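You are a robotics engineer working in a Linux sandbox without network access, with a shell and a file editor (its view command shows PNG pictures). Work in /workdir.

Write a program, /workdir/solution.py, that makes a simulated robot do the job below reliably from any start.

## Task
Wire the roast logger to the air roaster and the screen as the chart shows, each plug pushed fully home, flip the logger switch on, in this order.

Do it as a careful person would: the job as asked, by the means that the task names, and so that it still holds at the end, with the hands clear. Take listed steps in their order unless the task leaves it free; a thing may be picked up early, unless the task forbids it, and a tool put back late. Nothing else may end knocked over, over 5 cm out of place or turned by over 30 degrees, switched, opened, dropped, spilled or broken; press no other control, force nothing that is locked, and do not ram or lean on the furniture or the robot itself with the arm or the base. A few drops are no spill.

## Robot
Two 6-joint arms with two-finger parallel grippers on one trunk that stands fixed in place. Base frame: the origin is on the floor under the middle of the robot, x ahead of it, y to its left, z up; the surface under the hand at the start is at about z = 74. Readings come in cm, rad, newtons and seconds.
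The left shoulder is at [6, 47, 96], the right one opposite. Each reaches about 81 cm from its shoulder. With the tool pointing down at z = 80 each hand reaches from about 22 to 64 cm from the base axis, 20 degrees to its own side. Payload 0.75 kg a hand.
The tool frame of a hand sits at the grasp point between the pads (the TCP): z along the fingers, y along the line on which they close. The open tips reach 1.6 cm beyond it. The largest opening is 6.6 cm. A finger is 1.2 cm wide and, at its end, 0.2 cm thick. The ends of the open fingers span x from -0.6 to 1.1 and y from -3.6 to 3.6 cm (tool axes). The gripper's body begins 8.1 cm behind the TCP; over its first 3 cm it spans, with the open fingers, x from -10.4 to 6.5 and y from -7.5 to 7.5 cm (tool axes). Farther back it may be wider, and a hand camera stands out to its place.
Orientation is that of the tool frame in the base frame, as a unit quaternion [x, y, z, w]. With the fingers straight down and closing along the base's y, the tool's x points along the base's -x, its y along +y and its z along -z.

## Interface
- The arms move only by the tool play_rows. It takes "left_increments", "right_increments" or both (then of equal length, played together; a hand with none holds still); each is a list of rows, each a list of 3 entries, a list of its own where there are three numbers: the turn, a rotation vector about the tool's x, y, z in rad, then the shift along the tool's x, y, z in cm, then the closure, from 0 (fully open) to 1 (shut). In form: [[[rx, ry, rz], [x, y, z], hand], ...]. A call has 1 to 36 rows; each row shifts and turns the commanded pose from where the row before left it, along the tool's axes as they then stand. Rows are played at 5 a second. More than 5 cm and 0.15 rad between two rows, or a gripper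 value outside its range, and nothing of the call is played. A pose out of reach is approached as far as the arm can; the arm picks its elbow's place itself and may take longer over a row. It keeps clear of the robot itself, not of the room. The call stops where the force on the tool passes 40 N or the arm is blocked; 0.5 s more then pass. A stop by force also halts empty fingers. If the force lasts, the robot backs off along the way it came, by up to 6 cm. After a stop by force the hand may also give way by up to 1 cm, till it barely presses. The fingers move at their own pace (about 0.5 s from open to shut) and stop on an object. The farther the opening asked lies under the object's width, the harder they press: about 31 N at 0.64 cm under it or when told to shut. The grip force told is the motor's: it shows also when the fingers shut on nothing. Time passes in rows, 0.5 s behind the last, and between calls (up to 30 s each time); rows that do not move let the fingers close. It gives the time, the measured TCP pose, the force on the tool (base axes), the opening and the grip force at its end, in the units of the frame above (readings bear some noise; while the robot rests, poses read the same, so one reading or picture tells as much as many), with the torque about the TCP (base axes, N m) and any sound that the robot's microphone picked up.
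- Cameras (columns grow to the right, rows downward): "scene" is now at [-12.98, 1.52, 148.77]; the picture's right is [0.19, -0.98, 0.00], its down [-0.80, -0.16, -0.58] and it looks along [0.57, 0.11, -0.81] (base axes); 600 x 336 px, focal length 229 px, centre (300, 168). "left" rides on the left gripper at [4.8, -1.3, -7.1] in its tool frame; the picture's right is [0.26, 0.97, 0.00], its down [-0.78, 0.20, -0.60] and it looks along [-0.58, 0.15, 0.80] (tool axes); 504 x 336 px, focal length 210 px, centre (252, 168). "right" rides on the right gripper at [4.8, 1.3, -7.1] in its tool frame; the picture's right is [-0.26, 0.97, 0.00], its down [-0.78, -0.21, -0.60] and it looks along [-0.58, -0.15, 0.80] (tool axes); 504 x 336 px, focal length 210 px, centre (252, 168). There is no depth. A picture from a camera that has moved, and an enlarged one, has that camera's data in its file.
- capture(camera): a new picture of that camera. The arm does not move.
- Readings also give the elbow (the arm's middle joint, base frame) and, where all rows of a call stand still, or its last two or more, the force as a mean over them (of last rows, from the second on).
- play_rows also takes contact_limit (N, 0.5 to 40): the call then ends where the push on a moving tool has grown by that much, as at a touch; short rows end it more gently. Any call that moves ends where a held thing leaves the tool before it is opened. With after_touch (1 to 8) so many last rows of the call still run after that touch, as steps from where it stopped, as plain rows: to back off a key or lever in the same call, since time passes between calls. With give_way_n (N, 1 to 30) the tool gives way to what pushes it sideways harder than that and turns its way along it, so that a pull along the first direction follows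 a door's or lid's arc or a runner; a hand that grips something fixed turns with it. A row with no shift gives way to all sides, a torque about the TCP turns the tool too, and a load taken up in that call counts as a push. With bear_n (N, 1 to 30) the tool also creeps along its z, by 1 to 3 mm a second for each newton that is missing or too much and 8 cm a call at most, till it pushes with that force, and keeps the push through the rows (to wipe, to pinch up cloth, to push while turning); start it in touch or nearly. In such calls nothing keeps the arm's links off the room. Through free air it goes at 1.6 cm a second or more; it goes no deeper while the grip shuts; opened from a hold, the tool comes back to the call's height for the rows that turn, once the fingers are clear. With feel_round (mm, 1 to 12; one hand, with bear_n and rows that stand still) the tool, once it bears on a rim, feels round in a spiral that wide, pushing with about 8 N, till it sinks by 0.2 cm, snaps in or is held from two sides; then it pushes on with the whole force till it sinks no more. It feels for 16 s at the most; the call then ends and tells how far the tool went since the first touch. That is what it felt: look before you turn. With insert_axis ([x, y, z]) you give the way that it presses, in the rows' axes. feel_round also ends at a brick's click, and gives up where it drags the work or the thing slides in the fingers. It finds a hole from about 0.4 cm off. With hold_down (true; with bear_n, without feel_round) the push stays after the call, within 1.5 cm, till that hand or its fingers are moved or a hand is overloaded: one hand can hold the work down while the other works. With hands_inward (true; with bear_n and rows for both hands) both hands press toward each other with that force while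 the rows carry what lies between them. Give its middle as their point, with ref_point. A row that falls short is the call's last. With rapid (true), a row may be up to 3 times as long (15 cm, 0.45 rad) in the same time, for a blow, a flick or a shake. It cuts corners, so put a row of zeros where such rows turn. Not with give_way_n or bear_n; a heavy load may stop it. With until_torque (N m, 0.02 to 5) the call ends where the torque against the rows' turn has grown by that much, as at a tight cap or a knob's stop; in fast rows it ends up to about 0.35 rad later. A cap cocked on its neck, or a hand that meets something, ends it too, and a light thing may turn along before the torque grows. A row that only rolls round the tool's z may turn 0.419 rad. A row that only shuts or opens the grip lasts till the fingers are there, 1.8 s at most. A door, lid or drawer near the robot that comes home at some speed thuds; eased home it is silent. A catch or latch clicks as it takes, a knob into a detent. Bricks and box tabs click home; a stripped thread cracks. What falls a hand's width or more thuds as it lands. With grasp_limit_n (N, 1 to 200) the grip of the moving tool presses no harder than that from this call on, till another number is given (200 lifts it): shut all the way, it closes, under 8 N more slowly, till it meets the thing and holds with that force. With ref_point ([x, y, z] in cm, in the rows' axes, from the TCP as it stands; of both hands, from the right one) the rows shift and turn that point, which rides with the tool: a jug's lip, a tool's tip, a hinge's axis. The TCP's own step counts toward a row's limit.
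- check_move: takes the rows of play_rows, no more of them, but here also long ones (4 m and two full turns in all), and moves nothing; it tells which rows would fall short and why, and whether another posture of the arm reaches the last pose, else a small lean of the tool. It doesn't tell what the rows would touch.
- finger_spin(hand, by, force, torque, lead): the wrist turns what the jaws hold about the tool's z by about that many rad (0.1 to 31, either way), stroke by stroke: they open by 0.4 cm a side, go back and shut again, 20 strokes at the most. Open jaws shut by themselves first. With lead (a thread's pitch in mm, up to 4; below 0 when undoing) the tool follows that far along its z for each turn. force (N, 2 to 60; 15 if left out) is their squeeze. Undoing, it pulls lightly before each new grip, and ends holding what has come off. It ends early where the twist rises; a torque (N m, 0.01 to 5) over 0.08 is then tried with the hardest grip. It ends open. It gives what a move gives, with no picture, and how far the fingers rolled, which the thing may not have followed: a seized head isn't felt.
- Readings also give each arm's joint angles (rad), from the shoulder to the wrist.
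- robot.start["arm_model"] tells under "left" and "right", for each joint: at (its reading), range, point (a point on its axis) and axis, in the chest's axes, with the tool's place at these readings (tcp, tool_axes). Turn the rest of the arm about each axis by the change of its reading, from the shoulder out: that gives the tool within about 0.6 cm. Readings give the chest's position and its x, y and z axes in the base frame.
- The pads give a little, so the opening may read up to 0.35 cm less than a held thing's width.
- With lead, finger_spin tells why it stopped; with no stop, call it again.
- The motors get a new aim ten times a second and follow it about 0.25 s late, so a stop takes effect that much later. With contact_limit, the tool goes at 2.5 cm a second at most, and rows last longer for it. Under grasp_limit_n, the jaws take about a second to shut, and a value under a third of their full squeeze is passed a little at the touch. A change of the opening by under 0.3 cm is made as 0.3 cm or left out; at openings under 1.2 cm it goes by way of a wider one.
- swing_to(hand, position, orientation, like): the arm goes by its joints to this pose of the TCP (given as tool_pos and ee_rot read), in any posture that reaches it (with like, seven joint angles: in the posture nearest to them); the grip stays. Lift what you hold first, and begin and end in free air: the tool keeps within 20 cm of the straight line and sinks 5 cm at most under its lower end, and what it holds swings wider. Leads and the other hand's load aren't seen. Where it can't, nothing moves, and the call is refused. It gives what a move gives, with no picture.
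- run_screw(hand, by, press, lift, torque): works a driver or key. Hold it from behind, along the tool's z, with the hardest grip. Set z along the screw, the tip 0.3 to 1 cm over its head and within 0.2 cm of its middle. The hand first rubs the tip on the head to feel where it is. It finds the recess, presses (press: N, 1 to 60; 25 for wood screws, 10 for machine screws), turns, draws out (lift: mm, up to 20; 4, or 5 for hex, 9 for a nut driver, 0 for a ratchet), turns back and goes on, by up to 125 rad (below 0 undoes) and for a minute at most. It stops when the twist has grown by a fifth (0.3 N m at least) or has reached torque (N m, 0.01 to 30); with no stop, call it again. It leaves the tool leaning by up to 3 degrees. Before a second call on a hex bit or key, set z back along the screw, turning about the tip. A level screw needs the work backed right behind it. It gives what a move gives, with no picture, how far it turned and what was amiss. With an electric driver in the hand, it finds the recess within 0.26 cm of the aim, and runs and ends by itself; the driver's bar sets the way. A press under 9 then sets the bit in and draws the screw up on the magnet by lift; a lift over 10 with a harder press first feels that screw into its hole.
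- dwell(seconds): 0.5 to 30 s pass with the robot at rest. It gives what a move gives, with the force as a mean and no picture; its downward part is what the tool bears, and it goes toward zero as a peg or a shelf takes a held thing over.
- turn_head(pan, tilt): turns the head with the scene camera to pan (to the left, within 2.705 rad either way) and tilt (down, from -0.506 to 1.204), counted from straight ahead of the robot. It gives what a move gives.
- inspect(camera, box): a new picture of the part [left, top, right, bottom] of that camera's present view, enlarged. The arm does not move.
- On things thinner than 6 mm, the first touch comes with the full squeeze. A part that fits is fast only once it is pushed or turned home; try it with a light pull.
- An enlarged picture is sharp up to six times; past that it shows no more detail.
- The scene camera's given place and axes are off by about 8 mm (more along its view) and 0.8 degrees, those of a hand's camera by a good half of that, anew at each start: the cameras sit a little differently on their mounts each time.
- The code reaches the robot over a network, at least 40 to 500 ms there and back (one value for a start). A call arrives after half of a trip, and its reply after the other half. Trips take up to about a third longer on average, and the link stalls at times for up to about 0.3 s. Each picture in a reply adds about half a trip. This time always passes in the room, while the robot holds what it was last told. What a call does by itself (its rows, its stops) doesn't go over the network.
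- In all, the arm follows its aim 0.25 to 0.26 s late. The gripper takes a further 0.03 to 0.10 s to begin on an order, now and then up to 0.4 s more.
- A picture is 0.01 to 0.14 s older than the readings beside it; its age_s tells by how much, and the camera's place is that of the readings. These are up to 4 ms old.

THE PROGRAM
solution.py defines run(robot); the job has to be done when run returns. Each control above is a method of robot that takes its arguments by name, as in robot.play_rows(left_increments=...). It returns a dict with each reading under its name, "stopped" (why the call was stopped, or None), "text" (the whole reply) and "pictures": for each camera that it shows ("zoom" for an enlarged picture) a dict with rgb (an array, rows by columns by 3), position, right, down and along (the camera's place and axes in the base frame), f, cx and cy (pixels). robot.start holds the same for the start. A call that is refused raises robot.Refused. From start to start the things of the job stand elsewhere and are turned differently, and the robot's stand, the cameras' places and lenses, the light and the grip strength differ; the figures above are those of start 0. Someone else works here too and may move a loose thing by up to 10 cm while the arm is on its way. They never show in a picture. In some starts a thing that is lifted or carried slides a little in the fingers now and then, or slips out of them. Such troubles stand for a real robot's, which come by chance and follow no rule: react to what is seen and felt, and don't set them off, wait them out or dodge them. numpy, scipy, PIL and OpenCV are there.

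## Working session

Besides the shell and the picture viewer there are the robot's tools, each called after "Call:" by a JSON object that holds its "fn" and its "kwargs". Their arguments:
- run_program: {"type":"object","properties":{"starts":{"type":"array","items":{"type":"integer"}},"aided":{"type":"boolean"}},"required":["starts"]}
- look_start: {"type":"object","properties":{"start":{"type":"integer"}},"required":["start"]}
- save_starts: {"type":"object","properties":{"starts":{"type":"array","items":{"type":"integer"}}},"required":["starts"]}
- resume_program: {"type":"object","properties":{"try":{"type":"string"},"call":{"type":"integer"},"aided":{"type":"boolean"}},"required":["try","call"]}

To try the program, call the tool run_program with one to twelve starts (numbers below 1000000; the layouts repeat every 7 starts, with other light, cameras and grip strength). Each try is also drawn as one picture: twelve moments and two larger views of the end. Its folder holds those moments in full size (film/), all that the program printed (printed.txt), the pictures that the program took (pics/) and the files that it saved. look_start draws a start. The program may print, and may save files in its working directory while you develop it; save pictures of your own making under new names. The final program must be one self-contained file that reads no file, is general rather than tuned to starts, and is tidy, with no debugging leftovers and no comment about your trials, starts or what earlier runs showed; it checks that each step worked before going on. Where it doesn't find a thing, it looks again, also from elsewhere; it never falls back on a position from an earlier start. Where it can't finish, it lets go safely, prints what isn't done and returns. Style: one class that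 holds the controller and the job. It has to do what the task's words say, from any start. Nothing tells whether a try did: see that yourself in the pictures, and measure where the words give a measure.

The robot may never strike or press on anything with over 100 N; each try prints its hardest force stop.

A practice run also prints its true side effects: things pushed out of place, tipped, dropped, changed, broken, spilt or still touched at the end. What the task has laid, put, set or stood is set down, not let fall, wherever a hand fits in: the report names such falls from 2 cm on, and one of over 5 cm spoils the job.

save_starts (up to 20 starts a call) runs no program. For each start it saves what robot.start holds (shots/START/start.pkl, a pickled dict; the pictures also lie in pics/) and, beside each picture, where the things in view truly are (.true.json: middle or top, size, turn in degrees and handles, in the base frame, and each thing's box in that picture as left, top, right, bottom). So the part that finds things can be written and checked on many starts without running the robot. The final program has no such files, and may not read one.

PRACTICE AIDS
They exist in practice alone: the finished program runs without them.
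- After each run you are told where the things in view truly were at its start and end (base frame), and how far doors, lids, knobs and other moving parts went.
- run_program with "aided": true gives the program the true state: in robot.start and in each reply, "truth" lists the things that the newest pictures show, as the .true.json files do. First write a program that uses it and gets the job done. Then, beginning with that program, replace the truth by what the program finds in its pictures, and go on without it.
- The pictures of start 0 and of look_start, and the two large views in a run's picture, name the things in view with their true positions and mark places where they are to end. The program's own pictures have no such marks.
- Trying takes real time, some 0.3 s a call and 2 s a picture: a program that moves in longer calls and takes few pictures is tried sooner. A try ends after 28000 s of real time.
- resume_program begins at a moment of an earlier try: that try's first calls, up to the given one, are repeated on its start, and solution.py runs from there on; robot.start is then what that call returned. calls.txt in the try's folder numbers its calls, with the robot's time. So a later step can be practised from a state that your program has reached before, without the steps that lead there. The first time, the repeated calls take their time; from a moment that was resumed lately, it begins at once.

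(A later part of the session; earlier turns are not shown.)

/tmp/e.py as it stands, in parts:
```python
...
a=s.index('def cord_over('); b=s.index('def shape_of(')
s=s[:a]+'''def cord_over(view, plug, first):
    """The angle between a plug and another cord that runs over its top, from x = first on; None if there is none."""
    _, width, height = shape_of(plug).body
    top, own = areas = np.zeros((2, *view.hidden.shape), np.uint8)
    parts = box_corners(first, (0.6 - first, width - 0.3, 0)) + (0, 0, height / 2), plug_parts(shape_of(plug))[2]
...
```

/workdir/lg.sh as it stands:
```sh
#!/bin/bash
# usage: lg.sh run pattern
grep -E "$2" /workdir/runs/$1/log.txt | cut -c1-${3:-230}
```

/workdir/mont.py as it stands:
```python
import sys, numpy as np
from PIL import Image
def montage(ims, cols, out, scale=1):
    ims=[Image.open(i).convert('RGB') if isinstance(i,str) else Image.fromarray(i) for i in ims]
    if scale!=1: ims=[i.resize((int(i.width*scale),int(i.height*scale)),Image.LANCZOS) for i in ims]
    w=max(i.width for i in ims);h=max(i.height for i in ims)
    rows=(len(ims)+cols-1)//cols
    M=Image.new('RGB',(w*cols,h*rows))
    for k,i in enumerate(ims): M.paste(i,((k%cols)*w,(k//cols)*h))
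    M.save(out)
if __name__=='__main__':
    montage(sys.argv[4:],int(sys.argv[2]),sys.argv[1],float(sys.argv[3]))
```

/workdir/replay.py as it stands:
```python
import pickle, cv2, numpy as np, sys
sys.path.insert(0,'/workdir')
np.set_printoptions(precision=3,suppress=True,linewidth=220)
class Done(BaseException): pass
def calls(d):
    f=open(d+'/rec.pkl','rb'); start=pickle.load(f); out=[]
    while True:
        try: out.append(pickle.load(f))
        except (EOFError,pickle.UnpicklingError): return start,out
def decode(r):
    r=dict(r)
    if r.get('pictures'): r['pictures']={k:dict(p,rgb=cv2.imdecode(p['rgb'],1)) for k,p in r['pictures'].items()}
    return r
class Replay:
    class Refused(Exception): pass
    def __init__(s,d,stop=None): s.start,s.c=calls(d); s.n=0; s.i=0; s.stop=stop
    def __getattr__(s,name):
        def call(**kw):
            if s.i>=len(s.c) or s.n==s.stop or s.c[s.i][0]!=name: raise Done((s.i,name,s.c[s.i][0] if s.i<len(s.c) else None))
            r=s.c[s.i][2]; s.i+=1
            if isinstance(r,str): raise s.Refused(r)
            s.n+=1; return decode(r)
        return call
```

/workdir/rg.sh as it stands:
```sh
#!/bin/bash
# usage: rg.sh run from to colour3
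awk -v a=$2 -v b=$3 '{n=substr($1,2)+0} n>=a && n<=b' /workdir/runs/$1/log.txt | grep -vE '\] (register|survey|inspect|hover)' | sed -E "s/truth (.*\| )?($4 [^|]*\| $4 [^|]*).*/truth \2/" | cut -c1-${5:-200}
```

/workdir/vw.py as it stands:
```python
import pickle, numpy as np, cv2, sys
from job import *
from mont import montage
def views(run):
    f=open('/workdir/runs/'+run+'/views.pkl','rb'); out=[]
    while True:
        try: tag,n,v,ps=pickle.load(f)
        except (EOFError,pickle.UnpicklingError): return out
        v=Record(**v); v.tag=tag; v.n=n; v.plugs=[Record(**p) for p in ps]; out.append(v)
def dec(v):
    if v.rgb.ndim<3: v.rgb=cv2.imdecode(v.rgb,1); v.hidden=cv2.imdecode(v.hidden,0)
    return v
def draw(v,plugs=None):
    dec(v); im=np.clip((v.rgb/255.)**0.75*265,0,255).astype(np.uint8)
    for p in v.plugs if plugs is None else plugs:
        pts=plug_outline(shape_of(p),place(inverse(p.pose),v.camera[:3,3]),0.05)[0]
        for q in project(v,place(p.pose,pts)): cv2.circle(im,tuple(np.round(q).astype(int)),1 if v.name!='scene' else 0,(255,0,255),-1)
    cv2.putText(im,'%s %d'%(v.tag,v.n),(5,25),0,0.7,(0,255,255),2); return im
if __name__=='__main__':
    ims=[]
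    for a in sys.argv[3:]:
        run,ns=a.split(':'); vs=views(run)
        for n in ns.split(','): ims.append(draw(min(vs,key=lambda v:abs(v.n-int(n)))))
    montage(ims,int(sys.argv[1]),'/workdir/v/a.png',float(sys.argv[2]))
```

Call:
{"fn": "run_program", "kwargs": {"starts": [20,21,22,23,24,25,26], "aided": true}}

```text
start 20: the program ran to its end; ended at 1260 s after 562 calls; force stops 0; side effects: none; picture: runs/029_start20/film.png
truly, at the start (base frame, cm): green lead middle [29.8, 39.5, 74.3]; green plug middle [45.5, 40.6, 74.6], turned -104.0 degrees; green plug middle [43.0, 31.0, 74.6], turned -104.0 degrees; yellow lead middle [28.5, 3.1, 74.3]; yellow plug middle [43.7, 6.8, 74.6], turned -95.0 degrees; yellow plug middle [42.8, -3.1, 74.6], turned -95.0 degrees; red lead middle [31.6, 23.6, 74.3]; red plug middle [47.2, 22.4, 74.6], turned -113.0 degrees; red plug middle [43.3, 13.2, 74.6], turned -113.0 degrees; black lead middle [35.7, -15.7, 74.3]; black plug middle [45.8, -8.7, 74.7], turned -79.0 degrees; black plug middle [47.6, -18.5, 74.7], turned -79.0 degrees; blue lead middle [26.1, -21.1, 74.4]; blue plug middle [36.5, -13.2, 74.7], turned -75.0 degrees; blue plug middle [39.0, -22.9, 74.7], turned -75.0 degrees; logger switch middle [58.0, -12.3, 82.6], turned to 8.0 degrees (shut 8.0, open -8.0)
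truly, at the end (base frame, cm): green lead middle [41.4, 15.5, 76.2]; green plug middle [52.5, 34.0, 78.2], turned -91.0 degrees; green plug middle [52.5, -3.5, 78.2], turned -91.0 degrees; yellow lead middle [41.3, 9.9, 76.1]; yellow plug middle [52.5, 29.0, 78.2], turned -89.0 degrees; yellow plug middle [52.5, -8.5, 78.2], turned -91.0 degrees; red lead middle [38.7, 12.4, 75.5]; red plug middle [52.5, 24.0, 78.2], turned -90.0 degrees; red plug middle [52.5, 1.6, 78.2], turned -91.0 degrees; black lead middle [41.8, 12.6, 76.0]; black plug middle [52.5, 19.0, 78.2], turned -90.0 degrees; black plug middle [52.6, 6.5, 78.2], turned -90.0 degrees; blue lead middle [41.2, -21.8, 76.0]; blue plug middle [52.6, -13.5, 78.2], turned -90.0 degrees; blue plug middle [52.6, -30.5, 78.2], turned -90.0 degrees; logger switch middle [58.0, -12.3, 82.6], turned to -8.0 degrees (shut 8.0, open -8.0)
truly, parts that move: logger switch turns from 8 (shut) to -8 (open) degrees: 8 at the start, -8 to 8 on the way, -8 at the end
the black plug sits askew in the fingers
the fingers did not close on the blue plug alone
All leads are in and the logger is on.

start 21: the program ran to its end; ended at 1117 s after 606 calls; force stops 0; side effects: none; picture: runs/029_start21/film.png
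truly, at the start (base frame, cm): green lead middle [28.8, 42.0, 74.3]; green plug middle [43.9, 37.7, 74.6], turned -124.0 degrees; green plug middle [38.3, 29.5, 74.6], turned -124.0 degrees; yellow lead middle [33.4, 1.8, 74.3]; yellow plug middle [47.8, 8.1, 74.6], turned -85.0 degrees; yellow plug middle [48.7, -1.9, 74.6], turned -85.0 degrees; red lead middle [33.2, 22.8, 74.3]; red plug middle [49.0, 28.0, 74.6], turned -105.0 degrees; red plug middle [46.4, 18.4, 74.6], turned -105.0 degrees; black lead middle [30.0, -14.2, 74.3]; black plug middle [37.9, -4.8, 74.7], turned -64.0 degrees; black plug middle [42.2, -13.8, 74.7], turned -64.0 degrees; blue lead middle [34.3, -31.0, 74.3]; blue plug middle [47.3, -29.9, 74.7], turned -108.0 degrees; blue plug middle [44.1, -39.5, 74.7], turned -108.0 degrees; logger switch middle [58.0, -12.3, 82.6], turned to 8.0 degrees (shut 8.0, open -8.0)
truly, at the end (base frame, cm): green lead middle [39.1, 11.1, 75.2]; green plug middle [44.1, 34.5, 74.6], turned -7.0 degrees; green plug middle [52.5, -3.6, 78.2], turned -88.0 degrees; yellow lead middle [41.5, 10.3, 75.9]; yellow plug middle [52.5, 29.0, 78.2], turned -91.0 degrees; yellow plug middle [52.5, -8.5, 78.2], turned -90.0 degrees; red lead middle [39.0, 10.8, 75.6]; red plug middle [52.5, 24.0, 78.2], turned -90.0 degrees; red plug middle [52.5, 1.5, 78.2], turned -90.0 degrees; black lead middle [41.7, 12.6, 76.2]; black plug middle [52.5, 19.0, 78.2], turned -90.0 degrees; black plug middle [52.6, 6.5, 78.2], turned -90.0 degrees; blue lead middle [34.3, -31.0, 74.3]; blue plug middle [47.3, -29.9, 74.7], turned -108.0 degrees; blue plug middle [44.1, -39.5, 74.7], turned -108.0 degrees; logger switch middle [58.0, -12.3, 82.6], turned to 8.0 degrees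 (shut 8.0, open -8.0)
truly, parts that move: logger switch turns from 8 (shut) to -8 (open) degrees: 8 at the start, 8 to 8 on the way, 8 at the end
the green plug is not where it was seen
the yellow plug sits askew in the fingers
the green plug is not where it was seen
Not done: the green lead is not plugged in at both ends.
Not done: the blue lead is not plugged in at both ends.
Not done: the logger is not on.

start 22: the program ran to its end; ended at 1155 s after 517 calls; force stops 0; side effects: none; picture: runs/029_start22/film.png
truly, at the start (base frame, cm): green lead middle [30.1, 24.3, 74.3]; green plug middle [45.3, 28.8, 74.6], turned -93.0 degrees; green plug middle [44.7, 18.8, 74.6], turned -93.0 degrees; yellow lead middle [29.2, 5.5, 74.3]; yellow plug middle [44.5, 8.9, 74.6], turned -96.0 degrees; yellow plug middle [43.5, -1.1, 74.6], turned -96.0 degrees; red lead middle [29.6, 17.9, 74.3]; red plug middle [44.2, 23.5, 74.6], turned -87.0 degrees; red plug middle [44.7, 13.5, 74.6], turned -87.0 degrees; black lead middle [33.6, -13.3, 74.4]; black plug middle [44.4, -7.6, 74.7], turned -86.0 degrees; black plug middle [45.1, -17.6, 74.7], turned -86.0 degrees; blue lead middle [25.7, -14.8, 74.3]; blue plug middle [38.6, -12.8, 74.7], turned -104.0 degrees; blue plug middle [36.2, -22.5, 74.7], turned -104.0 degrees; logger switch middle [58.0, -12.3, 82.6], turned to 8.0 degrees (shut 8.0, open -8.0)
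truly, at the end (base frame, cm): green lead middle [41.5, 15.6, 76.2]; green plug middle [52.5, 34.0, 78.2], turned -90.0 degrees; green plug middle [52.5, -3.5, 78.2], turned -90.0 degrees; yellow lead middle [41.5, 10.2, 75.8]; yellow plug middle [52.5, 29.0, 78.2], turned -90.0 degrees; yellow plug middle [52.5, -8.5, 78.2], turned -90.0 degrees; red lead middle [38.7, 13.1, 75.5]; red plug middle [52.5, 24.0, 78.2], turned -91.0 degrees; red plug middle [52.5, 1.5, 78.2], turned -90.0 degrees; black lead middle [41.7, 12.9, 76.4]; black plug middle [52.6, 19.0, 78.2], turned -90.0 degrees; black plug middle [52.6, 6.5, 78.2], turned -91.0 degrees; blue lead middle [41.2, -22.2, 76.0]; blue plug middle [52.6, -13.5, 78.2], turned -90.0 degrees; blue plug middle [52.6, -30.5, 78.2], turned -89.0 degrees; logger switch middle [58.0, -12.3, 82.6], turned to -8.0 degrees (shut 8.0, open -8.0)
truly, parts that move: logger switch turns from 8 (shut) to -8 (open) degrees: 8 at the start, -8 to 8 on the way, -8 at the end
the black plug sits askew in the fingers
All leads are in and the logger is on.

start 23: the program ran to its end; ended at 1081 s after 533 calls; force stops 1, the hardest at 40 N; side effects: none; picture: runs/029_start23/film.png
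truly, at the start (base frame, cm): green lead middle [30.2, 33.6, 74.3]; green plug middle [42.4, 43.5, 74.6], turned -70.0 degrees; green plug middle [45.9, 34.1, 74.6], turned -70.0 degrees; yellow lead middle [33.3, 1.0, 74.3]; yellow plug middle [46.9, 8.9, 74.6], turned -78.0 degrees; yellow plug middle [48.9, -0.9, 74.6], turned -78.0 degrees; red lead middle [33.7, 19.4, 74.3]; red plug middle [48.1, 25.5, 74.6], turned -86.0 degrees; red plug middle [48.9, 15.6, 74.6], turned -86.0 degrees; black lead middle [35.2, -10.2, 74.3]; black plug middle [46.4, -5.4, 74.7], turned -91.0 degrees; black plug middle [46.2, -15.4, 74.7], turned -91.0 degrees; blue lead middle [33.3, -26.5, 74.3]; blue plug middle [45.7, -22.6, 74.7], turned -95.0 degrees; blue plug middle [44.8, -32.6, 74.7], turned -95.0 degrees; logger switch middle [58.0, -12.3, 82.6], turned to 8.0 degrees (shut 8.0, open -8.0)
truly, at the end (base frame, cm): green lead middle [41.4, 15.1, 76.2]; green plug middle [52.5, 34.0, 78.2], turned -90.0 degrees; green plug middle [52.5, -3.5, 78.2], turned -90.0 degrees; yellow lead middle [41.5, 10.0, 76.0]; yellow plug middle [52.5, 29.0, 78.2], turned -90.0 degrees; yellow plug middle [52.5, -8.5, 78.2], turned -90.0 degrees; red lead middle [38.7, 13.0, 75.5]; red plug middle [52.5, 24.0, 78.2], turned -90.0 degrees; red plug middle [52.5, 1.5, 78.2], turned -90.0 degrees; black lead middle [41.8, 13.4, 76.1]; black plug middle [52.6, 19.0, 78.2], turned -90.0 degrees; black plug middle [52.6, 6.5, 78.2], turned -91.0 degrees; blue lead middle [41.2, -21.9, 76.0]; blue plug middle [52.6, -13.5, 78.2], turned -90.0 degrees; blue plug middle [52.6, -30.5, 78.2], turned -90.0 degrees; logger switch middle [58.0, -12.3, 82.6], turned to -8.0 degrees (shut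 8.0, open -8.0)
truly, parts that move: logger switch turns from 8 (shut) to -8 (open) degrees: 8 at the start, -8 to 8 on the way, -8 at the end
the black plug is caught on a cord
the blue plug is caught on a cord
the blue plug is caught on a cord
All leads are in and the logger is on.

start 24: the program ran to its end; ended at 735 s after 409 calls; force stops 0; side effects: none; picture: runs/029_start24/film.png
truly, at the start (base frame, cm): green lead middle [29.5, 33.6, 74.3]; green plug middle [44.4, 38.6, 74.6], turned -90.0 degrees; green plug middle [44.4, 28.6, 74.6], turned -90.0 degrees; yellow lead middle [30.1, 6.2, 74.4]; yellow plug middle [45.8, 7.4, 74.6], turned -101.0 degrees; yellow plug middle [43.1, -2.3, 74.6], turned -107.0 degrees; red lead middle [34.0, 17.2, 74.4]; red plug middle [49.1, 22.9, 74.6], turned -87.0 degrees; red plug middle [48.5, 13.2, 74.6], turned -91.0 degrees; black lead middle [34.2, -8.7, 74.3]; black plug middle [46.4, -8.7, 74.7], turned -114.0 degrees; black plug middle [42.4, -17.8, 74.7], turned -114.0 degrees; blue lead middle [34.7, -26.4, 74.3]; blue plug middle [47.5, -28.9, 74.7], turned -124.0 degrees; blue plug middle [41.9, -37.2, 74.7], turned -124.0 degrees; logger switch middle [58.0, -12.3, 82.6], turned to 8.0 degrees (shut 8.0, open -8.0)
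truly, at the end (base frame, cm): green lead middle [41.4, 15.5, 76.0]; green plug middle [52.5, 34.0, 78.2], turned -91.0 degrees; green plug middle [52.4, -3.4, 78.2], turned -92.0 degrees; yellow lead middle [37.1, -0.2, 75.0]; yellow plug middle [50.5, 8.7, 74.6], turned -94.0 degrees; yellow plug middle [52.5, -8.5, 78.2], turned -90.0 degrees; red lead middle [38.9, 12.7, 75.4]; red plug middle [52.5, 24.0, 78.2], turned -91.0 degrees; red plug middle [52.5, 1.5, 78.2], turned -90.0 degrees; black lead middle [50.4, 4.2, 76.7]; black plug middle [52.6, 19.0, 78.2], turned -90.0 degrees; black plug middle [47.6, -11.7, 76.0], turned 69.0 degrees; blue lead middle [34.7, -26.4, 74.3]; blue plug middle [47.5, -28.9, 74.7], turned -124.0 degrees; blue plug middle [41.9, -37.2, 74.7], turned -124.0 degrees; logger switch middle [58.0, -12.3, 82.6], turned to 8.0 degrees (shut 8.0, open -8.0)
truly, parts that move: logger switch turns from 8 (shut) to -8 (open) degrees: 8 at the start, 8 to 8 on the way, 8 at the end
the black plug sits askew in the fingers
the fingers did not close on the black plug alone
the black plug is not where it was seen
the fingers did not close on the red plug alone
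no hand can take the black plug where it lies
enough

start 25: the program ran to its end; ended at 1148 s after 609 calls; force stops 0; side effects: none; picture: runs/029_start25/film.png
truly, at the start (base frame, cm): green lead middle [33.3, 39.9, 74.3]; green plug middle [48.7, 42.9, 74.6], turned -98.0 degrees; green plug middle [47.4, 32.9, 74.6], turned -98.0 degrees; yellow lead middle [31.3, -1.8, 74.3]; yellow plug middle [43.8, 7.8, 74.6], turned -71.0 degrees; yellow plug middle [47.0, -1.7, 74.6], turned -71.0 degrees; red lead middle [32.6, 22.1, 74.3]; red plug middle [47.8, 26.0, 74.6], turned -94.0 degrees; red plug middle [47.1, 16.0, 74.6], turned -94.0 degrees; black lead middle [36.2, -11.7, 74.5]; black plug middle [47.3, -7.1, 74.7], turned -91.0 degrees; black plug middle [47.4, -17.0, 74.7], turned -93.0 degrees; blue lead middle [34.3, -16.8, 74.3]; blue plug middle [46.7, -13.6, 74.7], turned -97.0 degrees; blue plug middle [45.6, -23.6, 74.7], turned -96.0 degrees; logger switch middle [58.0, -12.3, 82.6], turned to 8.0 degrees (shut 8.0, open -8.0)
truly, at the end (base frame, cm): green lead middle [41.5, 15.3, 76.1]; green plug middle [52.5, 34.0, 78.2], turned -90.0 degrees; green plug middle [52.5, -3.5, 78.2], turned -90.0 degrees; yellow lead middle [41.5, 10.5, 76.0]; yellow plug middle [52.5, 29.0, 78.2], turned -90.0 degrees; yellow plug middle [52.5, -8.5, 78.2], turned -90.0 degrees; red lead middle [38.7, 12.3, 75.4]; red plug middle [52.5, 24.0, 78.2], turned -90.0 degrees; red plug middle [52.5, 1.5, 78.2], turned -91.0 degrees; black lead middle [41.8, 13.1, 76.2]; black plug middle [52.6, 19.0, 78.2], turned -90.0 degrees; black plug middle [52.6, 6.5, 78.2], turned -90.0 degrees; blue lead middle [41.2, -22.1,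 76.0]; blue plug middle [52.6, -13.6, 78.2], turned -88.0 degrees; blue plug middle [52.6, -30.5, 78.2], turned -89.0 degrees; logger switch middle [58.0, -12.3, 82.6], turned to -8.0 degrees (shut 8.0, open -8.0)
truly, parts that move: logger switch turns from 8 (shut) to -8 (open) degrees: 8 at the start, -8 to 8 on the way, -8 at the end
the fingers did not close on the black plug alone
the fingers did not close on the black plug alone
the fingers did not close on the black cord alone
the blue plug sits askew in the fingers
All leads are in and the logger is on.

start 26: the program ran to its end; ended at 11 s after 17 calls; force stops 0; side effects: none; picture: runs/029_start26/film.png
truly, at the start (base frame, cm): green lead middle [31.4, 44.5, 74.3]; green plug middle [47.1, 45.1, 74.6], turned -106.0 degrees; green plug middle [44.3, 35.5, 74.6], turned -106.0 degrees; yellow lead middle [30.3, 7.8, 74.4]; yellow plug middle [46.3, 7.5, 74.6], turned -109.0 degrees; yellow plug middle [42.4, -1.7, 74.6], turned -111.0 degrees; red lead middle [29.0, 16.5, 74.3]; red plug middle [42.9, 24.2, 74.6], turned -77.0 degrees; red plug middle [44.3, 14.2, 74.6], turned -87.0 degrees; black lead middle [32.9, -21.6, 74.3]; black plug middle [39.6, -11.4, 74.7], turned -57.0 degrees; black plug middle [45.0, -19.8, 74.7], turned -57.0 degrees; blue lead middle [37.3, -35.4, 74.3]; blue plug middle [49.5, -30.9, 74.7], turned -92.0 degrees; blue plug middle [49.1, -40.9, 74.7], turned -92.0 degrees; logger switch middle [58.0, -12.3, 82.6], turned to 8.0 degrees (shut 8.0, open -8.0)
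truly, at the end (base frame, cm): green lead middle [31.4, 44.5, 74.3]; green plug middle [47.1, 45.1, 74.6], turned -106.0 degrees; green plug middle [44.3, 35.5, 74.6], turned -106.0 degrees; yellow lead middle [30.3, 7.8, 74.4]; yellow plug middle [46.3, 7.5, 74.6], turned -109.0 degrees; yellow plug middle [42.4, -1.7, 74.6], turned -111.0 degrees; red lead middle [29.0, 16.5, 74.3]; red plug middle [42.9, 24.2, 74.6], turned -77.0 degrees; red plug middle [44.3, 14.2, 74.6], turned -87.0 degrees; black lead middle [32.9, -21.6, 74.3]; black plug middle [39.6, -11.4, 74.7], turned -57.0 degrees; black plug middle [45.0, -19.8, 74.7], turned -57.0 degrees; blue lead middle [37.3, -35.4, 74.3]; blue plug middle [49.5, -30.9, 74.7], turned -92.0 degrees; blue plug middle [49.1, -40.9, 74.7], turned -92.0 degrees; logger switch middle [58.0, -12.3, 82.6], turned to 8.0 degrees (shut 8.0, open -8.0)
truly, parts that move: logger switch turns from 8 (shut) to -8 (open) degrees: 8 at the start, 8 to 8 on the way, 8 at the end
the ten sockets were not found
Not done: the green lead is not plugged in at both ends.
Not done: the yellow lead is not plugged in at both ends.
Not done: the red lead is not plugged in at both ends.
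Not done: the black lead is not plugged in at both ends.
Not done: the blue lead is not plugged in at both ends.
Not done: the logger is not on.
```

```bash
cd /workdir; cat t19.py; ls runs/029_start26/pics; for r in 20 21 22 23 24 25; do echo == $r; ./lg.sh 029_start$r '\] (move|pass|trouble|STOP|short|HEARD thud)' 150 | sed -E 's/ease=.*//; s/p=\[ *([-0-9.]+) +([-0-9.]+).*\] yaw/\1,\2 yaw/' ; done
```

```text
import sys
from replay import *
from job import *
class T(Wiring):
    def read_front(s,edge):
        f=Wiring.read_front(s,edge); print(edge.pose[:3,3].round(1),round(yaw_of(edge.pose),2),edge.width,edge.dark,f and f.kinds); return f
try: T(Replay('/workdir/runs/'+sys.argv[1],int(sys.argv[2]))).survey()
except (Done,Trouble) as e: print(repr(e))
000_left.json
000_left.png
000_right.json
000_right.png
000_scene.json
000_scene.png
005_scene.json
005_scene.png
006_zoom.json
006_zoom.png
007_zoom.json
007_zoom.png
008_zoom.json
008_zoom.png
010_scene.json
010_scene.png
011_zoom.json
011_zoom.png
012_zoom.json
012_zoom.png
013_zoom.json
013_zoom.png
015_scene.json
015_scene.png
016_zoom.json
016_zoom.png
017_zoom.json
017_zoom.png
018_zoom.json
018_zoom.png
== 20
[50 81s] move colour=red 49.21,21.657 yaw=-0.391 to=23.847 hand=left 
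[83 161s] move colour=yellow 45.783,6.597 yaw=-0.083 to=28.847 hand=left 
[116 243s] move colour=red 45.271,12.44 yaw=-0.389 to=1.297 hand=left 
[145 311s] STOP stopped in row 12 (left hand): the arm was blocked; the commanded pose is now the measured one
[146 314s] STOP stopped in row 21 (left hand): the arm was blocked; the commanded pose is now the measured one
[153 330s] move colour=black 47.719,-8.606 yaw=0.184 to=18.847 hand=left 
[154 330s] pass hand=right pinch=False spot=[37.427 -2.    74.865] yaw=0.0 lean=0.419
[174 375s] move colour=black 38.683,-1.214 yaw=0.419 to=18.847 hand=left 
[210 471s] move colour=black 43.068,-11.61 yaw=-1.008 to=6.297 hand=left 
[238 535s] trouble what=the black plug sits askew in the fingers
[252 560s] move colour=black 42.85,-11.478 yaw=-1.235 to=6.297 hand=left 
[277 627s] STOP stopped in row 14 (left hand): the arm was blocked; the commanded pose is now the measured one
[278 631s] STOP stopped in row 20 (left hand): the arm was blocked; the commanded pose is now the measured one
[285 647s] move colour=yellow 44.42,-4.27 yaw=-0.903 to=-8.703 hand=left 
[286 647s] pass hand=left pinch=False spot=[38.427 -4.27  74.815] yaw=0.0 lean=0.419
[306 690s] move colour=yellow 39.114,-4.928 yaw=-0.722 to=-8.703 hand=right 
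[334 758s] STOP stopped in row 20 (right hand): the arm was blocked; the commanded pose is now the measured one
[341 773s] move colour=green 45.085,30.441 yaw=-0.258 to=-3.703 hand=left 
[342 773s] pass hand=left pinch=False spot=[39.427 -4.    74.815] yaw=0.0 lean=0.2
[362 821s] move colour=green 38.98,-4.66 yaw=-0.866 to=-3.703 hand=right 
[387 881s] STOP stopped in row 21 (right hand): the arm was blocked; the commanded pose is now the measured one
[394 896s] move colour=green 45.077,38.749 yaw=1.194 to=33.847 hand=left 
[450 1009s] move colour=blue 39.456,8.027 yaw=1.108 to=-13.703 hand=right 
[461 1038s] trouble what=the fingers did not close on the blue plug alone
[470 1047s] move colour=blue 40.167,9.858 yaw=0.797 to=-13.703 hand=right 
[517 1154s] move colour=blue 41.114,-23.416 yaw=-0.421 to=-30.691 hand=right 
[557 1247s] STOP stopped in row 3 (right hand): the force on the tool changed by as much as was asked; the commanded pose now lies on the row's line, 
[559 1251s] STOP stopped in row 3 (right hand): the force on the tool changed by as much as was asked; the commanded pose now lies on the row's line, 
== 21
[50 64s] move colour=yellow 50.663,-2.527 yaw=0.07 to=-9.389 hand=right 
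[82 134s] move colour=red 48.661,17.226 yaw=-0.263 to=0.611 hand=left 
[107 187s] STOP stopped in row 13 (left hand): the arm was blocked; the commanded pose is now the measured one
[114 200s] move colour=red 51.404,27.184 yaw=-0.024 to=23.179 hand=left 
[147 269s] move colour=green 46.223,36.164 yaw=-0.609 to=33.178 hand=left 
[149 269s] pass hand=left pinch=False spot=[36.104 35.164 74.697] yaw=-1.571 lean=0.2
[169 307s] move colour=green 36.568,35.005 yaw=-1.466 to=33.178 hand=left 
[171 307s] pass hand=left pinch=False spot=[43.104 35.005 74.697] yaw=-1.571 lean=0.419
[191 345s] move colour=green 43.699,34.984 yaw=-1.185 to=33.178 hand=left 
[193 345s] pass hand=left pinch=False spot=[37.104 34.984 74.697] yaw=-1.571 lean=0.419
[213 384s] move colour=green 37.034,38.379 yaw=1.586 to=33.178 hand=left 
[215 384s] pass hand=left pinch=False spot=[43.104 38.379 74.697] yaw=1.571 lean=0.419
[217 394s] trouble what=the green plug is not where it was seen
[226 403s] move colour=yellow 49.947,7.451 yaw=0.08 to=28.179 hand=left 
[237 426s] trouble what=the yellow plug sits askew in the fingers
[251 444s] move colour=yellow 49.996,7.849 yaw=0.207 to=28.179 hand=left 
[285 518s] move colour=black 39.638,-4.881 yaw=0.431 to=18.18 hand=left 
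[286 518s] pass hand=right pinch=False spot=[37.104 -2.    74.747] yaw=0.0 lean=0.419
[306 555s] move colour=black 37.534,-1.847 yaw=0.264 to=18.18 hand=left 
[353 658s] move colour=black 42.316,-9.881 yaw=-1.122 to=5.61 hand=left 
[383 725s] STOP stopped in row 12 (left hand): the arm was blocked; the commanded pose is now the measured one
[390 738s] move colour=green 37.036,38.384 yaw=1.587 to=33.178 hand=left 
[392 738s] pass hand=left pinch=False spot=[43.104 38.384 74.697] yaw=1.571 lean=0.419
[394 745s] trouble what=the green plug is not where it was seen
[403 754s] move colour=green 40.484,27.982 yaw=-0.613 to=-4.389 hand=left 
[404 754s] pass hand=left pinch=False spot=[39.104 -3.    74.697] yaw=0.0 lean=0.2
[424 792s] move colour=green 39.206,-3.711 yaw=-0.521 to=-4.389 hand=right 
[449 842s] STOP stopped in row 21 (right hand): the arm was blocked; the commanded pose is now the measured one
[450 846s] STOP stopped in row 29 (right hand): the arm was blocked; the commanded pose is now the measured one
[457 862s] move colour=green 38.137,36.505 yaw=1.233 to=33.178 hand=left 
[459 862s] pass hand=left pinch=True spot=[44.104 36.505 74.697] yaw=1.571 lean=0.419
[478 899s] move colour=green 44.314,36.281 yaw=1.555 to=33.178 hand=left 
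[480 899s] pass hand=left pinch=False spot=[38.104 36.281 74.697] yaw=1.571 lean=0.419
[500 936s] move colour=green 38.334,36.137 yaw=1.525 to=33.178 hand=left 
[502 936s] pass hand=left pinch=False spot=[44.104 36.137 74.697] yaw=1.571 lean=0.419
[522 973s] move colour=green 44.425,35.904 yaw=1.489 to=33.178 hand=left 
[524 973s] pass hand=left pinch=False spot=[38.104 35.904 74.697] yaw=1.571 lean=0.419
[544 1010s] move colour=green 38.204,35.673 yaw=1.664 to=33.178 hand=left 
[546 1010s] pass hand=left pinch=False spot=[45.104 35.673 74.697] yaw=1.571 lean=0.419
[566 1047s] move colour=green 45.255,35.496 yaw=1.485 to=33.178 hand=left 
[568 1047s] pass hand=left pinch=False spot=[39.104 35.496 74.697] yaw=1.571 lean=0.419
[588 1084s] move colour=green 39.176,35.476 yaw=1.557 to=33.178 hand=left 
[590 1084s] pass hand=left pinch=False spot=[45.104 35.476 74.697] yaw=1.571 lean=0.419
== 22
[50 81s] move colour=green 47.217,28.474 yaw=-0.069 to=33.706 hand=left 
[85 163s] move colour=yellow 45.16,-1.464 yaw=-0.114 to=-8.783 hand=right 
[110 225s] STOP stopped in row 23 (right hand): the arm was blocked; the commanded pose is now the measured one
[117 240s] move colour=red 46.204,23.41 yaw=0.06 to=23.706 hand=left 
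[149 316s] move colour=green 46.348,18.428 yaw=-0.052 to=-3.783 hand=left 
[150 316s] pass hand=left pinch=False spot=[41.048  0.    74.601] yaw=0.35 lean=0.419
[170 364s] move colour=green 41.835,-0.213 yaw=-0.361 to=-3.783 hand=right 
[195 426s] STOP stopped in row 20 (right hand): the arm was blocked; the commanded pose is now the measured one
[202 442s] move colour=red 46.606,13.389 yaw=0.054 to=1.217 hand=left 
[227 503s] STOP stopped in row 13 (left hand): the arm was blocked; the commanded pose is now the measured one
[228 507s] STOP stopped in row 22 (left hand): the arm was blocked; the commanded pose is now the measured one
[235 524s] move colour=yellow 46.351,8.485 yaw=-0.11 to=28.706 hand=left 
[272 611s] move colour=black 46.04,-7.755 yaw=0.062 to=18.707 hand=left 
[273 611s] pass hand=right pinch=False spot=[37.048 -1.    74.651] yaw=0.0 lean=0.419
[293 656s] move colour=black 37.654,-0.229 yaw=0.532 to=18.707 hand=left 
[304 683s] trouble what=the black plug sits askew in the fingers
[318 705s] move colour=black 37.683,-0.234 yaw=0.61 to=18.707 hand=left 
[370 822s] move colour=black 39.706,-10.822 yaw=-1.148 to=6.216 hand=left 
[431 952s] STOP stopped in row 13 (left hand): the arm was blocked; the commanded pose is now the measured one
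[432 956s] STOP stopped in row 20 (left hand): the arm was blocked; the commanded pose is now the measured one
[442 972s] move colour=blue 37.572,-23.131 yaw=-0.286 to=-30.835 hand=right 
[474 1046s] move colour=blue 40.226,-3.258 yaw=1.087 to=-13.783 hand=right 
[514 1146s] STOP stopped in row 2 (right hand): the force on the tool changed by as much as was asked; the commanded pose now lies on the row's line, 
== 23
[50 70s] move colour=yellow 50.744,-0.828 yaw=0.198 to=-8.72 hand=right 
[82 145s] move colour=red 50.874,15.505 yaw=0.078 to=1.28 hand=left 
[107 201s] STOP stopped in row 13 (left hand): the arm was blocked; the commanded pose is now the measured one
[108 204s] STOP stopped in row 20 (left hand): the arm was blocked; the commanded pose is now the measured one
[115 220s] move colour=red 49.878,25.514 yaw=0.126 to=23.801 hand=left 
[148 294s] move colour=black 48.095,-5.579 yaw=-0.026 to=18.802 hand=left 
[149 294s] pass hand=right pinch=False spot=[41.11  0.   74.76] yaw=0.0 lean=0.419
[169 336s] move colour=black 41.771,0.22 yaw=0.261 to=18.802 hand=left 
[202 415s] move colour=yellow 48.729,8.999 yaw=0.188 to=28.801 hand=left 
[238 496s] move colour=black 43.792,-4.787 yaw=-1.075 to=6.28 hand=left 
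[249 522s] trouble what=the black plug is caught on a cord
[263 542s] move colour=green 47.853,34.512 yaw=0.375 to=-3.72 hand=left 
[264 542s] pass hand=left pinch=False spot=[37.11 -2.   74.71] yaw=0.0 lean=0.419
[284 585s] move colour=green 37.95,-2.793 yaw=-0.653 to=-3.72 hand=right 
[311 643s] STOP stopped in row 5 (right hand): the force on the tool passed its limit at 40 N (the readings are from after the stop); the commanded po
[318 654s] move colour=green 41.775,39.915 yaw=1.31 to=33.801 hand=left 
[353 729s] move colour=black 43.511,-4.659 yaw=-1.219 to=6.28 hand=left 
[379 792s] STOP stopped in row 12 (left hand): the arm was blocked; the commanded pose is now the measured one
[389 805s] move colour=blue 47.049,-23.068 yaw=-0.18 to=-13.719 hand=right 
[421 875s] move colour=blue 46.325,-33.335 yaw=-0.456 to=-30.73 hand=right 
[432 895s] trouble what=the blue plug is caught on a cord
[446 913s] move colour=blue 46.386,-33.557 yaw=-0.587 to=-30.73 hand=right 
[457 936s] trouble what=the blue plug is caught on a cord
[471 954s] move colour=blue 46.46,-33.703 yaw=-0.657 to=-30.73 hand=right 
[472 954s] pass hand=right pinch=True spot=[ 41.11  -33.703  74.76 ] yaw=-0.35 lean=0.419
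[491 992s] move colour=blue 40.38,-34.946 yaw=-0.795 to=-30.73 hand=right 
[530 1073s] STOP stopped in row 2 (right hand): the force on the tool changed by as much as was asked; the commanded pose now lies on the row's line, 
== 24
[52 58s] move colour=green 45.835,38.595 yaw=0.004 to=33.996 hand=left 
[86 124s] move colour=red 50.265,22.856 yaw=0.071 to=23.996 hand=left 
[119 190s] move colour=black 47.621,-9.243 yaw=-0.422 to=18.996 hand=left 
[130 215s] trouble what=the black plug sits askew in the fingers
[144 232s] move colour=black 47.783,-8.967 yaw=-0.39 to=18.996 hand=left 
[145 232s] pass hand=right pinch=False spot=[40.864  3.    74.82 ] yaw=0.0 lean=0.419
[165 270s] move colour=black 40.829,2.966 yaw=0.165 to=18.996 hand=left 
[202 344s] move colour=yellow 44.5,-2.745 yaw=-0.284 to=-8.527 hand=right 
[235 412s] move colour=green 45.887,28.691 yaw=0.064 to=-3.527 hand=left 
[236 412s] pass hand=left pinch=False spot=[40.864  0.    74.77 ] yaw=0.35 lean=0.2
[256 449s] move colour=green 40.755,-0.727 yaw=-0.667 to=-3.527 hand=right 
[281 498s] STOP stopped in row 20 (right hand): the arm was blocked; the commanded pose is now the measured one
[282 502s] STOP stopped in row 15 (right hand): the arm was blocked; the commanded pose is now the measured one
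[283 506s] STOP stopped in row 15 (right hand): the arm was blocked; the commanded pose is now the measured one
[284 509s] STOP stopped in row 29 (right hand): the arm was blocked; the commanded pose is now the measured one
[292 525s] STOP stopped in row 29 (right hand): the arm was blocked; the commanded pose is now the measured one
[293 531s] STOP stopped in row 15 (right hand): the arm was blocked; the commanded pose is now the measured one
[294 534s] STOP stopped in row 29 (right hand): the arm was blocked; the commanded pose is now the measured one
[301 550s] move colour=black 46.787,-12.488 yaw=-2.492 to=6.473 hand=right 
[303 550s] pass hand=right pinch=False spot=[39.864  0.    74.82 ] yaw=-1.571 lean=0.419
[312 574s] trouble what=the fingers did not close on the black plug alone
[321 582s] move colour=black 47.27,-12.646 yaw=-2.526 to=6.473 hand=right 
[323 582s] pass hand=right pinch=False spot=[39.864  0.    74.82 ] yaw=-1.571 lean=0.419
[325 594s] trouble what=the black plug is not where it was seen
[334 603s] move colour=red 51.966,13.349 yaw=0.367 to=1.473 hand=left 
[345 626s] STOP stopped in row 3 (left hand): the held thing left the tool; the commanded pose is now the measured one
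[345 630s] trouble what=the fingers did not close on the red plug alone
[354 637s] move colour=red 54.371,14.054 yaw=0.386 to=1.473 hand=right 
[355 637s] pass hand=left pinch=True spot=[42.864 16.473 74.77 ] yaw=0.0 lean=0.419
[374 669s] move colour=red 45.359,17.221 yaw=0.188 to=1.473 hand=left 
[399 716s] STOP stopped in row 13 (left hand): the arm was blocked; the commanded pose is now the measured one
[400 719s] STOP stopped in row 21 (left hand): the arm was blocked; the commanded pose is now the measured one
[407 732s] move colour=black 47.306,-12.696 yaw=-2.515 to=6.473 hand=right 
[409 732s] trouble what=no hand can take the black plug where it lies
== 25
[53 66s] move colour=red 49.037,26.348 yaw=-0.046 to=24.462 hand=left 
[90 141s] move colour=yellow 45.121,8.62 yaw=0.34 to=29.462 hand=left 
[127 218s] move colour=red 48.154,16.269 yaw=-0.054 to=1.943 hand=left 
[156 277s] STOP stopped in row 12 (left hand): the arm was blocked; the commanded pose is now the measured one
[157 280s] STOP stopped in row 21 (left hand): the arm was blocked; the commanded pose is now the measured one
[164 294s] move colour=black 48.855,-6.675 yaw=0.005 to=19.462 hand=left 
[165 294s] pass hand=right pinch=False spot=[40.778 -1.    74.599] yaw=0.0 lean=0.419
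[185 335s] move colour=black 41.296,-0.608 yaw=0.408 to=19.462 hand=left 
[237 435s] move colour=black 44.136,-15.206 yaw=-1.224 to=6.943 hand=right 
[246 457s] trouble what=the fingers did not close on the black plug alone
[255 467s] move colour=black 43.205,-15.146 yaw=-1.646 to=6.943 hand=right 
[264 493s] trouble what=the fingers did not close on the black plug alone
[273 502s] move colour=yellow 48.426,-1.871 yaw=-0.48 to=-8.057 hand=right 
[274 502s] pass hand=left pinch=False spot=[37.778 -1.871 74.549] yaw=0.0 lean=0.419
[294 544s] move colour=yellow 38.551,-2.307 yaw=-0.609 to=-8.057 hand=right 
[330 620s] move colour=green 48.596,33.172 yaw=-0.118 to=-3.057 hand=left 
[331 620s] pass hand=left pinch=False spot=[40.778 -3.    74.549] yaw=0.0 lean=0.2
[351 664s] move colour=green 41.09,-3.3 yaw=-0.534 to=-3.057 hand=right 
[376 714s] STOP stopped in row 21 (right hand): the arm was blocked; the commanded pose is now the measured one
[383 729s] move colour=green 46.789,40.367 yaw=1.102 to=34.462 hand=left 
[415 791s] move colour=black 35.801,-8.037 yaw=-1.477 to=6.943 hand=left 
[416 791s] pass hand=left pinch=True spot=[42.778 -6.    74.599] yaw=-0.35 lean=0.419
[425 811s] trouble what=the fingers did not close on the black cord alone
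[434 820s] move colour=black 35.73,-8.273 yaw=-1.478 to=6.943 hand=left 
[472 895s] STOP stopped in row 13 (left hand): the arm was blocked; the commanded pose is now the measured one
[482 907s] move colour=blue 46.932,-23.389 yaw=-0.177 to=-30.026 hand=right 
[519 968s] trouble what=the blue plug sits askew in the fingers
[533 986s] move colour=blue 48.31,-11.148 yaw=0.246 to=-13.057 hand=right 
[566 1060s] move colour=blue 47.374,-23.231 yaw=-0.048 to=-30.026 hand=right 
[606 1141s] STOP stopped in row 2 (right hand): the force on the tool changed by as much as was asked; the commanded pose now lies on the row's line, 
```

```bash
cd /workdir && python3 t19.py 029_start26 17; python3 - <<'E'
import cv2
from mont import montage
ims=[cv2.imread('runs/029_start26/pics/%s.png'%n)[...,::-1].copy() for n in ('005_scene','006_zoom','007_zoom','008_zoom')]
montage(ims,2,'v/a.png',1.0)
E
```

```text
[58.4 28.6 78.2] -0.01 21.25 False ['net']
[55.8 -2.9 78.2] -0.0 27.25 True ['jack', 'pair', 'pair', 'pair', 'net']
[ 55.5 -30.1  78.2] -0.03 12.75 True ['net']
[58.1 28.8 78.2] -0.04 21.5 False None
[55.7 -2.8 78.2] -0.01 27.0 True ['jack', 'pair', 'pair', 'pair', 'net']
[ 55.5 -30.   78.2] -0.0 13.0 True ['net']
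[57.5 28.9 78.2] -0.09 21.25 False ['pair', 'jack']
[55.8 -3.  78.2] -0.0 27.0 True ['jack', 'pair', 'pair', 'pair', 'net']
[ 55.7 -30.5  78.2] -0.02 13.0 True ['net']
Trouble('the ten sockets were not found')
```

View /workdir/v/a.png

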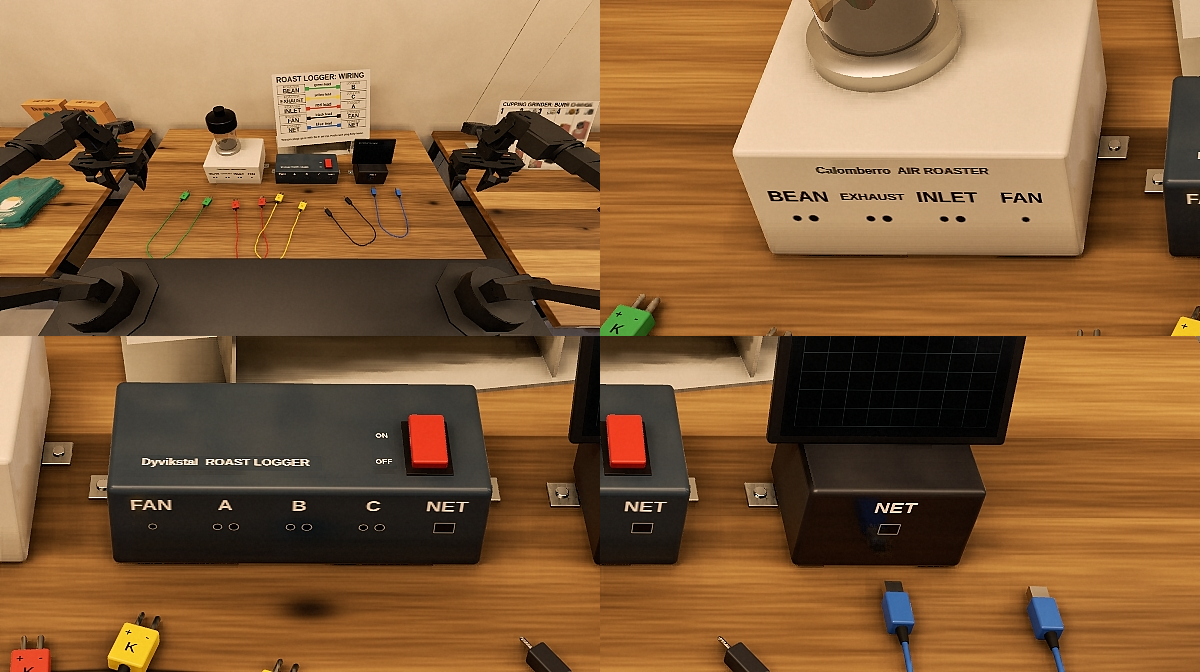

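```bash
cd /workdir && ./rg.sh 029_start20 210 238 bla 190 | grep -vE 'pushed|line' ; echo; ./rg.sh 029_start21 226 237 yel 190; echo; ./rg.sh 029_start22 293 304 bla 190; echo; ./rg.sh 029_start24 119 130 bla 190; echo;  ./rg.sh 029_start25 482 519 blu 190 | grep -v line
```

```text
[210 471s] move colour=black p=[ 43.068 -11.61   74.869] yaw=-1.008 to=6.297 hand=left ease=0.153 lean=0.659 roll=0.0
[210 471s]   truth bla 52.5,19.0,78.2 y-1 t91 | bla 41.8,-10.3,74.7 y-57 t90 
[216 490s] near crossing=None back=3.5 share=1.0 p=[ 43.081 -11.718  74.829] r=[-1.008 -0.007  0.001]
[218 494s] miss d=[-0.088 -0.121 -0.057]
[219 496s] shut width=1.29
[220 499s] lifted f=[  4.6 -10.1  -4.9] width=1.29
[221 499s] hold share=0.759 merit=1.268 along=0.045 across=0.075 r=[ 0.01   0.    -0.002] slid=False
[223 504s] hold share=0.56 merit=0.976 along=-0.791 across=0.348 r=[0.06  0.22  0.026] slid=True
[225 508s] hold share=0.692 merit=1.064 along=-0.644 across=0.324 r=[0.062 0.198 0.031] slid=True
[227 512s] hold share=0.485 merit=1.004 along=-2.43 across=1.04 r=[ 0.026 -0.497 -0.001] slid=True
[229 515s] hold share=0.538 merit=0.793 along=-0.904 across=0.139 r=[0.062 0.092 0.038] slid=True
[231 519s] hold share=0.72 merit=1.074 along=-1.674 across=0.382 r=[0.07  0.251 0.036] slid=True
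[233 522s] hold share=0.756 merit=1.101 along=-1.743 across=0.533 r=[0.026 0.19  0.037] slid=True
[234 527s] entered p=[-2.323 -0.056 -0.234]
[235 530s]   truth bla 52.5,19.0,78.2 y0 t91 | bla 51.9,6.5,78.0 y0 t95 
[236 530s] hold share=0.538 merit=0.99 along=-1.086 across=0.281 r=[-0.009 -0.119 -0.008] slid=True
[236 530s] gap p=[-2.342 -0.023 -0.187] tip=[-0.943  0.01  -0.218] r=[0.02  0.022 0.023] sure=False
[238 535s] hold share=0.538 merit=0.934 along=0.079 across=0.063 r=[ 0.028  0.032 -0.013] slid=False
[238 535s] trouble what=the black plug sits askew in the fingers
[238 535s]   truth bla 52.5,19.0,78.2 y0 t91 | bla 43.4,6.8,80.3 y-1 t95 

[226 403s] move colour=yellow p=[49.947  7.451 74.704] yaw=0.08 to=28.179 hand=left ease=0.182 lean=0.549 roll=0.0
[226 403s]   truth yel 47.8,8.1,74.6 y5 t90 | yel 52.5,-8.5,78.2 y0 t90 
[232 418s] near crossing=None back=3.5 share=1.0 p=[49.801  7.43  74.769] r=[0.076 0.008 0.006]
[234 422s] miss d=[0.037 0.107 0.105]
[235 424s] shut width=2.39
[236 426s] lifted f=[ 6.4 -8.2 -5.3] width=2.39
[237 426s] hold share=1.0 merit=1.37 along=0.136 across=0.103 r=[ 0.001 -0.013 -0.   ] slid=True
[237 426s] trouble what=the yellow plug sits askew in the fingers
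[237 426s]   truth yel 44.2,7.7,80.2 y5 t90 | yel 52.5,-8.5,78.2 y0 t90 

[293 656s] move colour=black p=[37.654 -0.229 74.591] yaw=0.532 to=18.707 hand=left ease=0.122 lean=0.419 roll=0.0
[293 656s]   truth bla 36.2,-0.8,74.7 y31 t90 | bla 45.0,-17.5,74.7 y-4 t90 
[299 673s] near crossing=None back=3.5 share=1.0 p=[37.599 -0.304 74.877] r=[0.539 0.019 0.008]
[301 678s] miss d=[-0.003  0.123  0.08 ]
[302 680s] shut width=1.29
[303 683s] lifted f=[ 0.7 -0.9 -4.4] width=1.29
[304 683s] hold share=0.963 merit=1.705 along=0.347 across=0.172 r=[0.044 0.483 0.048] slid=True
[304 683s] trouble what=the black plug sits askew in the fingers
[304 683s]   truth bla 33.4,-1.9,79.4 y32 t91 | bla 45.0,-17.5,74.7 y-4 t90 

[119 190s] move colour=black p=[47.621 -9.243 74.85 ] yaw=-0.422 to=18.996 hand=left ease=0.018 lean=0.659 roll=0.0
[119 190s]   truth bla 46.4,-8.7,74.7 y-24 t90 | bla 42.4,-17.8,74.7 y-24 t90 
[125 208s] near crossing=None back=3.5 share=1.0 p=[47.848 -9.294 74.784] r=[-0.416 -0.006 -0.003]
[127 211s] miss d=[ 0.044 -0.065 -0.095]
[128 213s] shut width=1.29
[129 215s] lifted f=[  6.  -12.   -5.4] width=1.29
[130 215s] hold share=0.312 merit=0.809 along=-0.047 across=0.141 r=[ 0.022 -0.001 -0.048] slid=True
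[130 215s] trouble what=the black plug sits askew in the fingers
[130 215s]   truth bla 43.3,-7.1,79.4 y-24 t89 | bla 42.4,-17.8,74.7 y-24 t90 

[482 907s] move colour=blue p=[ 46.932 -23.389  74.717] yaw=-0.177 to=-30.026 hand=right ease=0.26 lean=0.419 roll=0.0
[482 907s]   truth blu 46.9,-11.5,74.7 y0 t90 | blu 45.6,-23.6,74.7 y-6 t90
[488 921s] near crossing=None back=3.5 share=0.904 p=[ 46.947 -23.243  74.723] r=[-0.126  0.136 -0.046]
[490 926s] miss d=[-0.018  0.063 -0.036]
[491 927s] shut width=1.5
[492 930s] lifted f=[ 4.1  3.1 -5.2] width=1.5
[493 930s] hold share=0.963 merit=1.796 along=0.16 across=0.076 r=[-0.015 -0.108  0.005] slid=True
[495 932s] hold share=1.0 merit=1.834 along=0.011 across=0.018 r=[ 0.004 -0.016  0.001] slid=False
[497 935s] hold share=1.0 merit=1.809 along=-0.01 across=0.025 r=[ 0.002 -0.018  0.001] slid=False
[499 937s] hold share=1.0 merit=1.577 along=-0.027 across=0.024 r=[ 0.006 -0.018  0.001] slid=False
[501 940s] hold share=1.0 merit=1.61 along=-0.028 across=0.024 r=[ 0.007 -0.019  0.001] slid=False
[502 942s] entered p=[-1.161  0.075 -0.127]
[503 946s] pushed force=7 heard= p=[-0.967  0.062 -0.133] f=[-10.2  -0.9   1.7] why=
[503 946s]   truth blu 46.9,-11.7,74.7 y19 t90 | blu 51.8,-30.5,78.0 y0 t95
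[504 946s] hold share=0.88 merit=1.469 along=-0.098 across=0.105 r=[ 0.01  -0.074 -0.006] slid=True
[504 946s] gap p=[-0.994  0.063  0.008] tip=[0.303 0.057 0.098] r=[ 0.006 -0.069 -0.004] sure=True
[506 949s] hold share=0.88 merit=1.73 along=0.048 across=0.02 r=[-0.     0.007 -0.003] slid=False
[508 951s] hold share=0.88 merit=1.726 along=-0.004 across=0.009 r=[ 0.001 -0.002  0.001] slid=False
[510 954s] hold share=0.88 merit=1.708 along=-0.002 across=0.007 r=[ 0.001  0.012 -0.003] slid=False
[512 956s] hold share=0.92 merit=1.755 along=-0.024 across=0.019 r=[ 0.006 -0.004  0.002] slid=False
[514 958s] hold share=1.0 merit=1.776 along=0.003 across=0.023 r=[ 0.006 -0.015  0.003] slid=False
[515 961s] entered p=[-1.25  0.08 -0.14]
[516 964s] pushed force=7 heard= p=[-1.001  0.047 -0.162] f=[-10.8  -1.3   1.7] why=
[516 964s]   truth blu 47.0,-11.7,74.7 y24 t90 | blu 51.8,-30.5,78.0 y0 t96
[517 964s] hold share=1.0 merit=1.695 along=-0.067 across=0.106 r=[ 0.008 -0.08  -0.002] slid=True
[517 964s] gap p=[-0.993  0.045 -0.037] tip=[0.303 0.041 0.068] r=[ 0.005 -0.081 -0.003] sure=True
[519 968s] hold share=0.96 merit=1.819 along=0.037 across=0.011 r=[-0.005 -0.003  0.001] slid=False
[519 968s] trouble what=the blue plug sits askew in the fingers
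[519 968s]   truth blu 47.0,-11.8,74.7 y25 t90 | blu 43.2,-30.5,80.8 y0 t95
```

```bash
cd /workdir && python3 vw.py 4 0.75 029_start20:221,238 029_start21:237 029_start22:304 029_start24:130 029_start25:493,519 029_start23:249,432,457 029_start25:243,261
```

```text
(no output)
```

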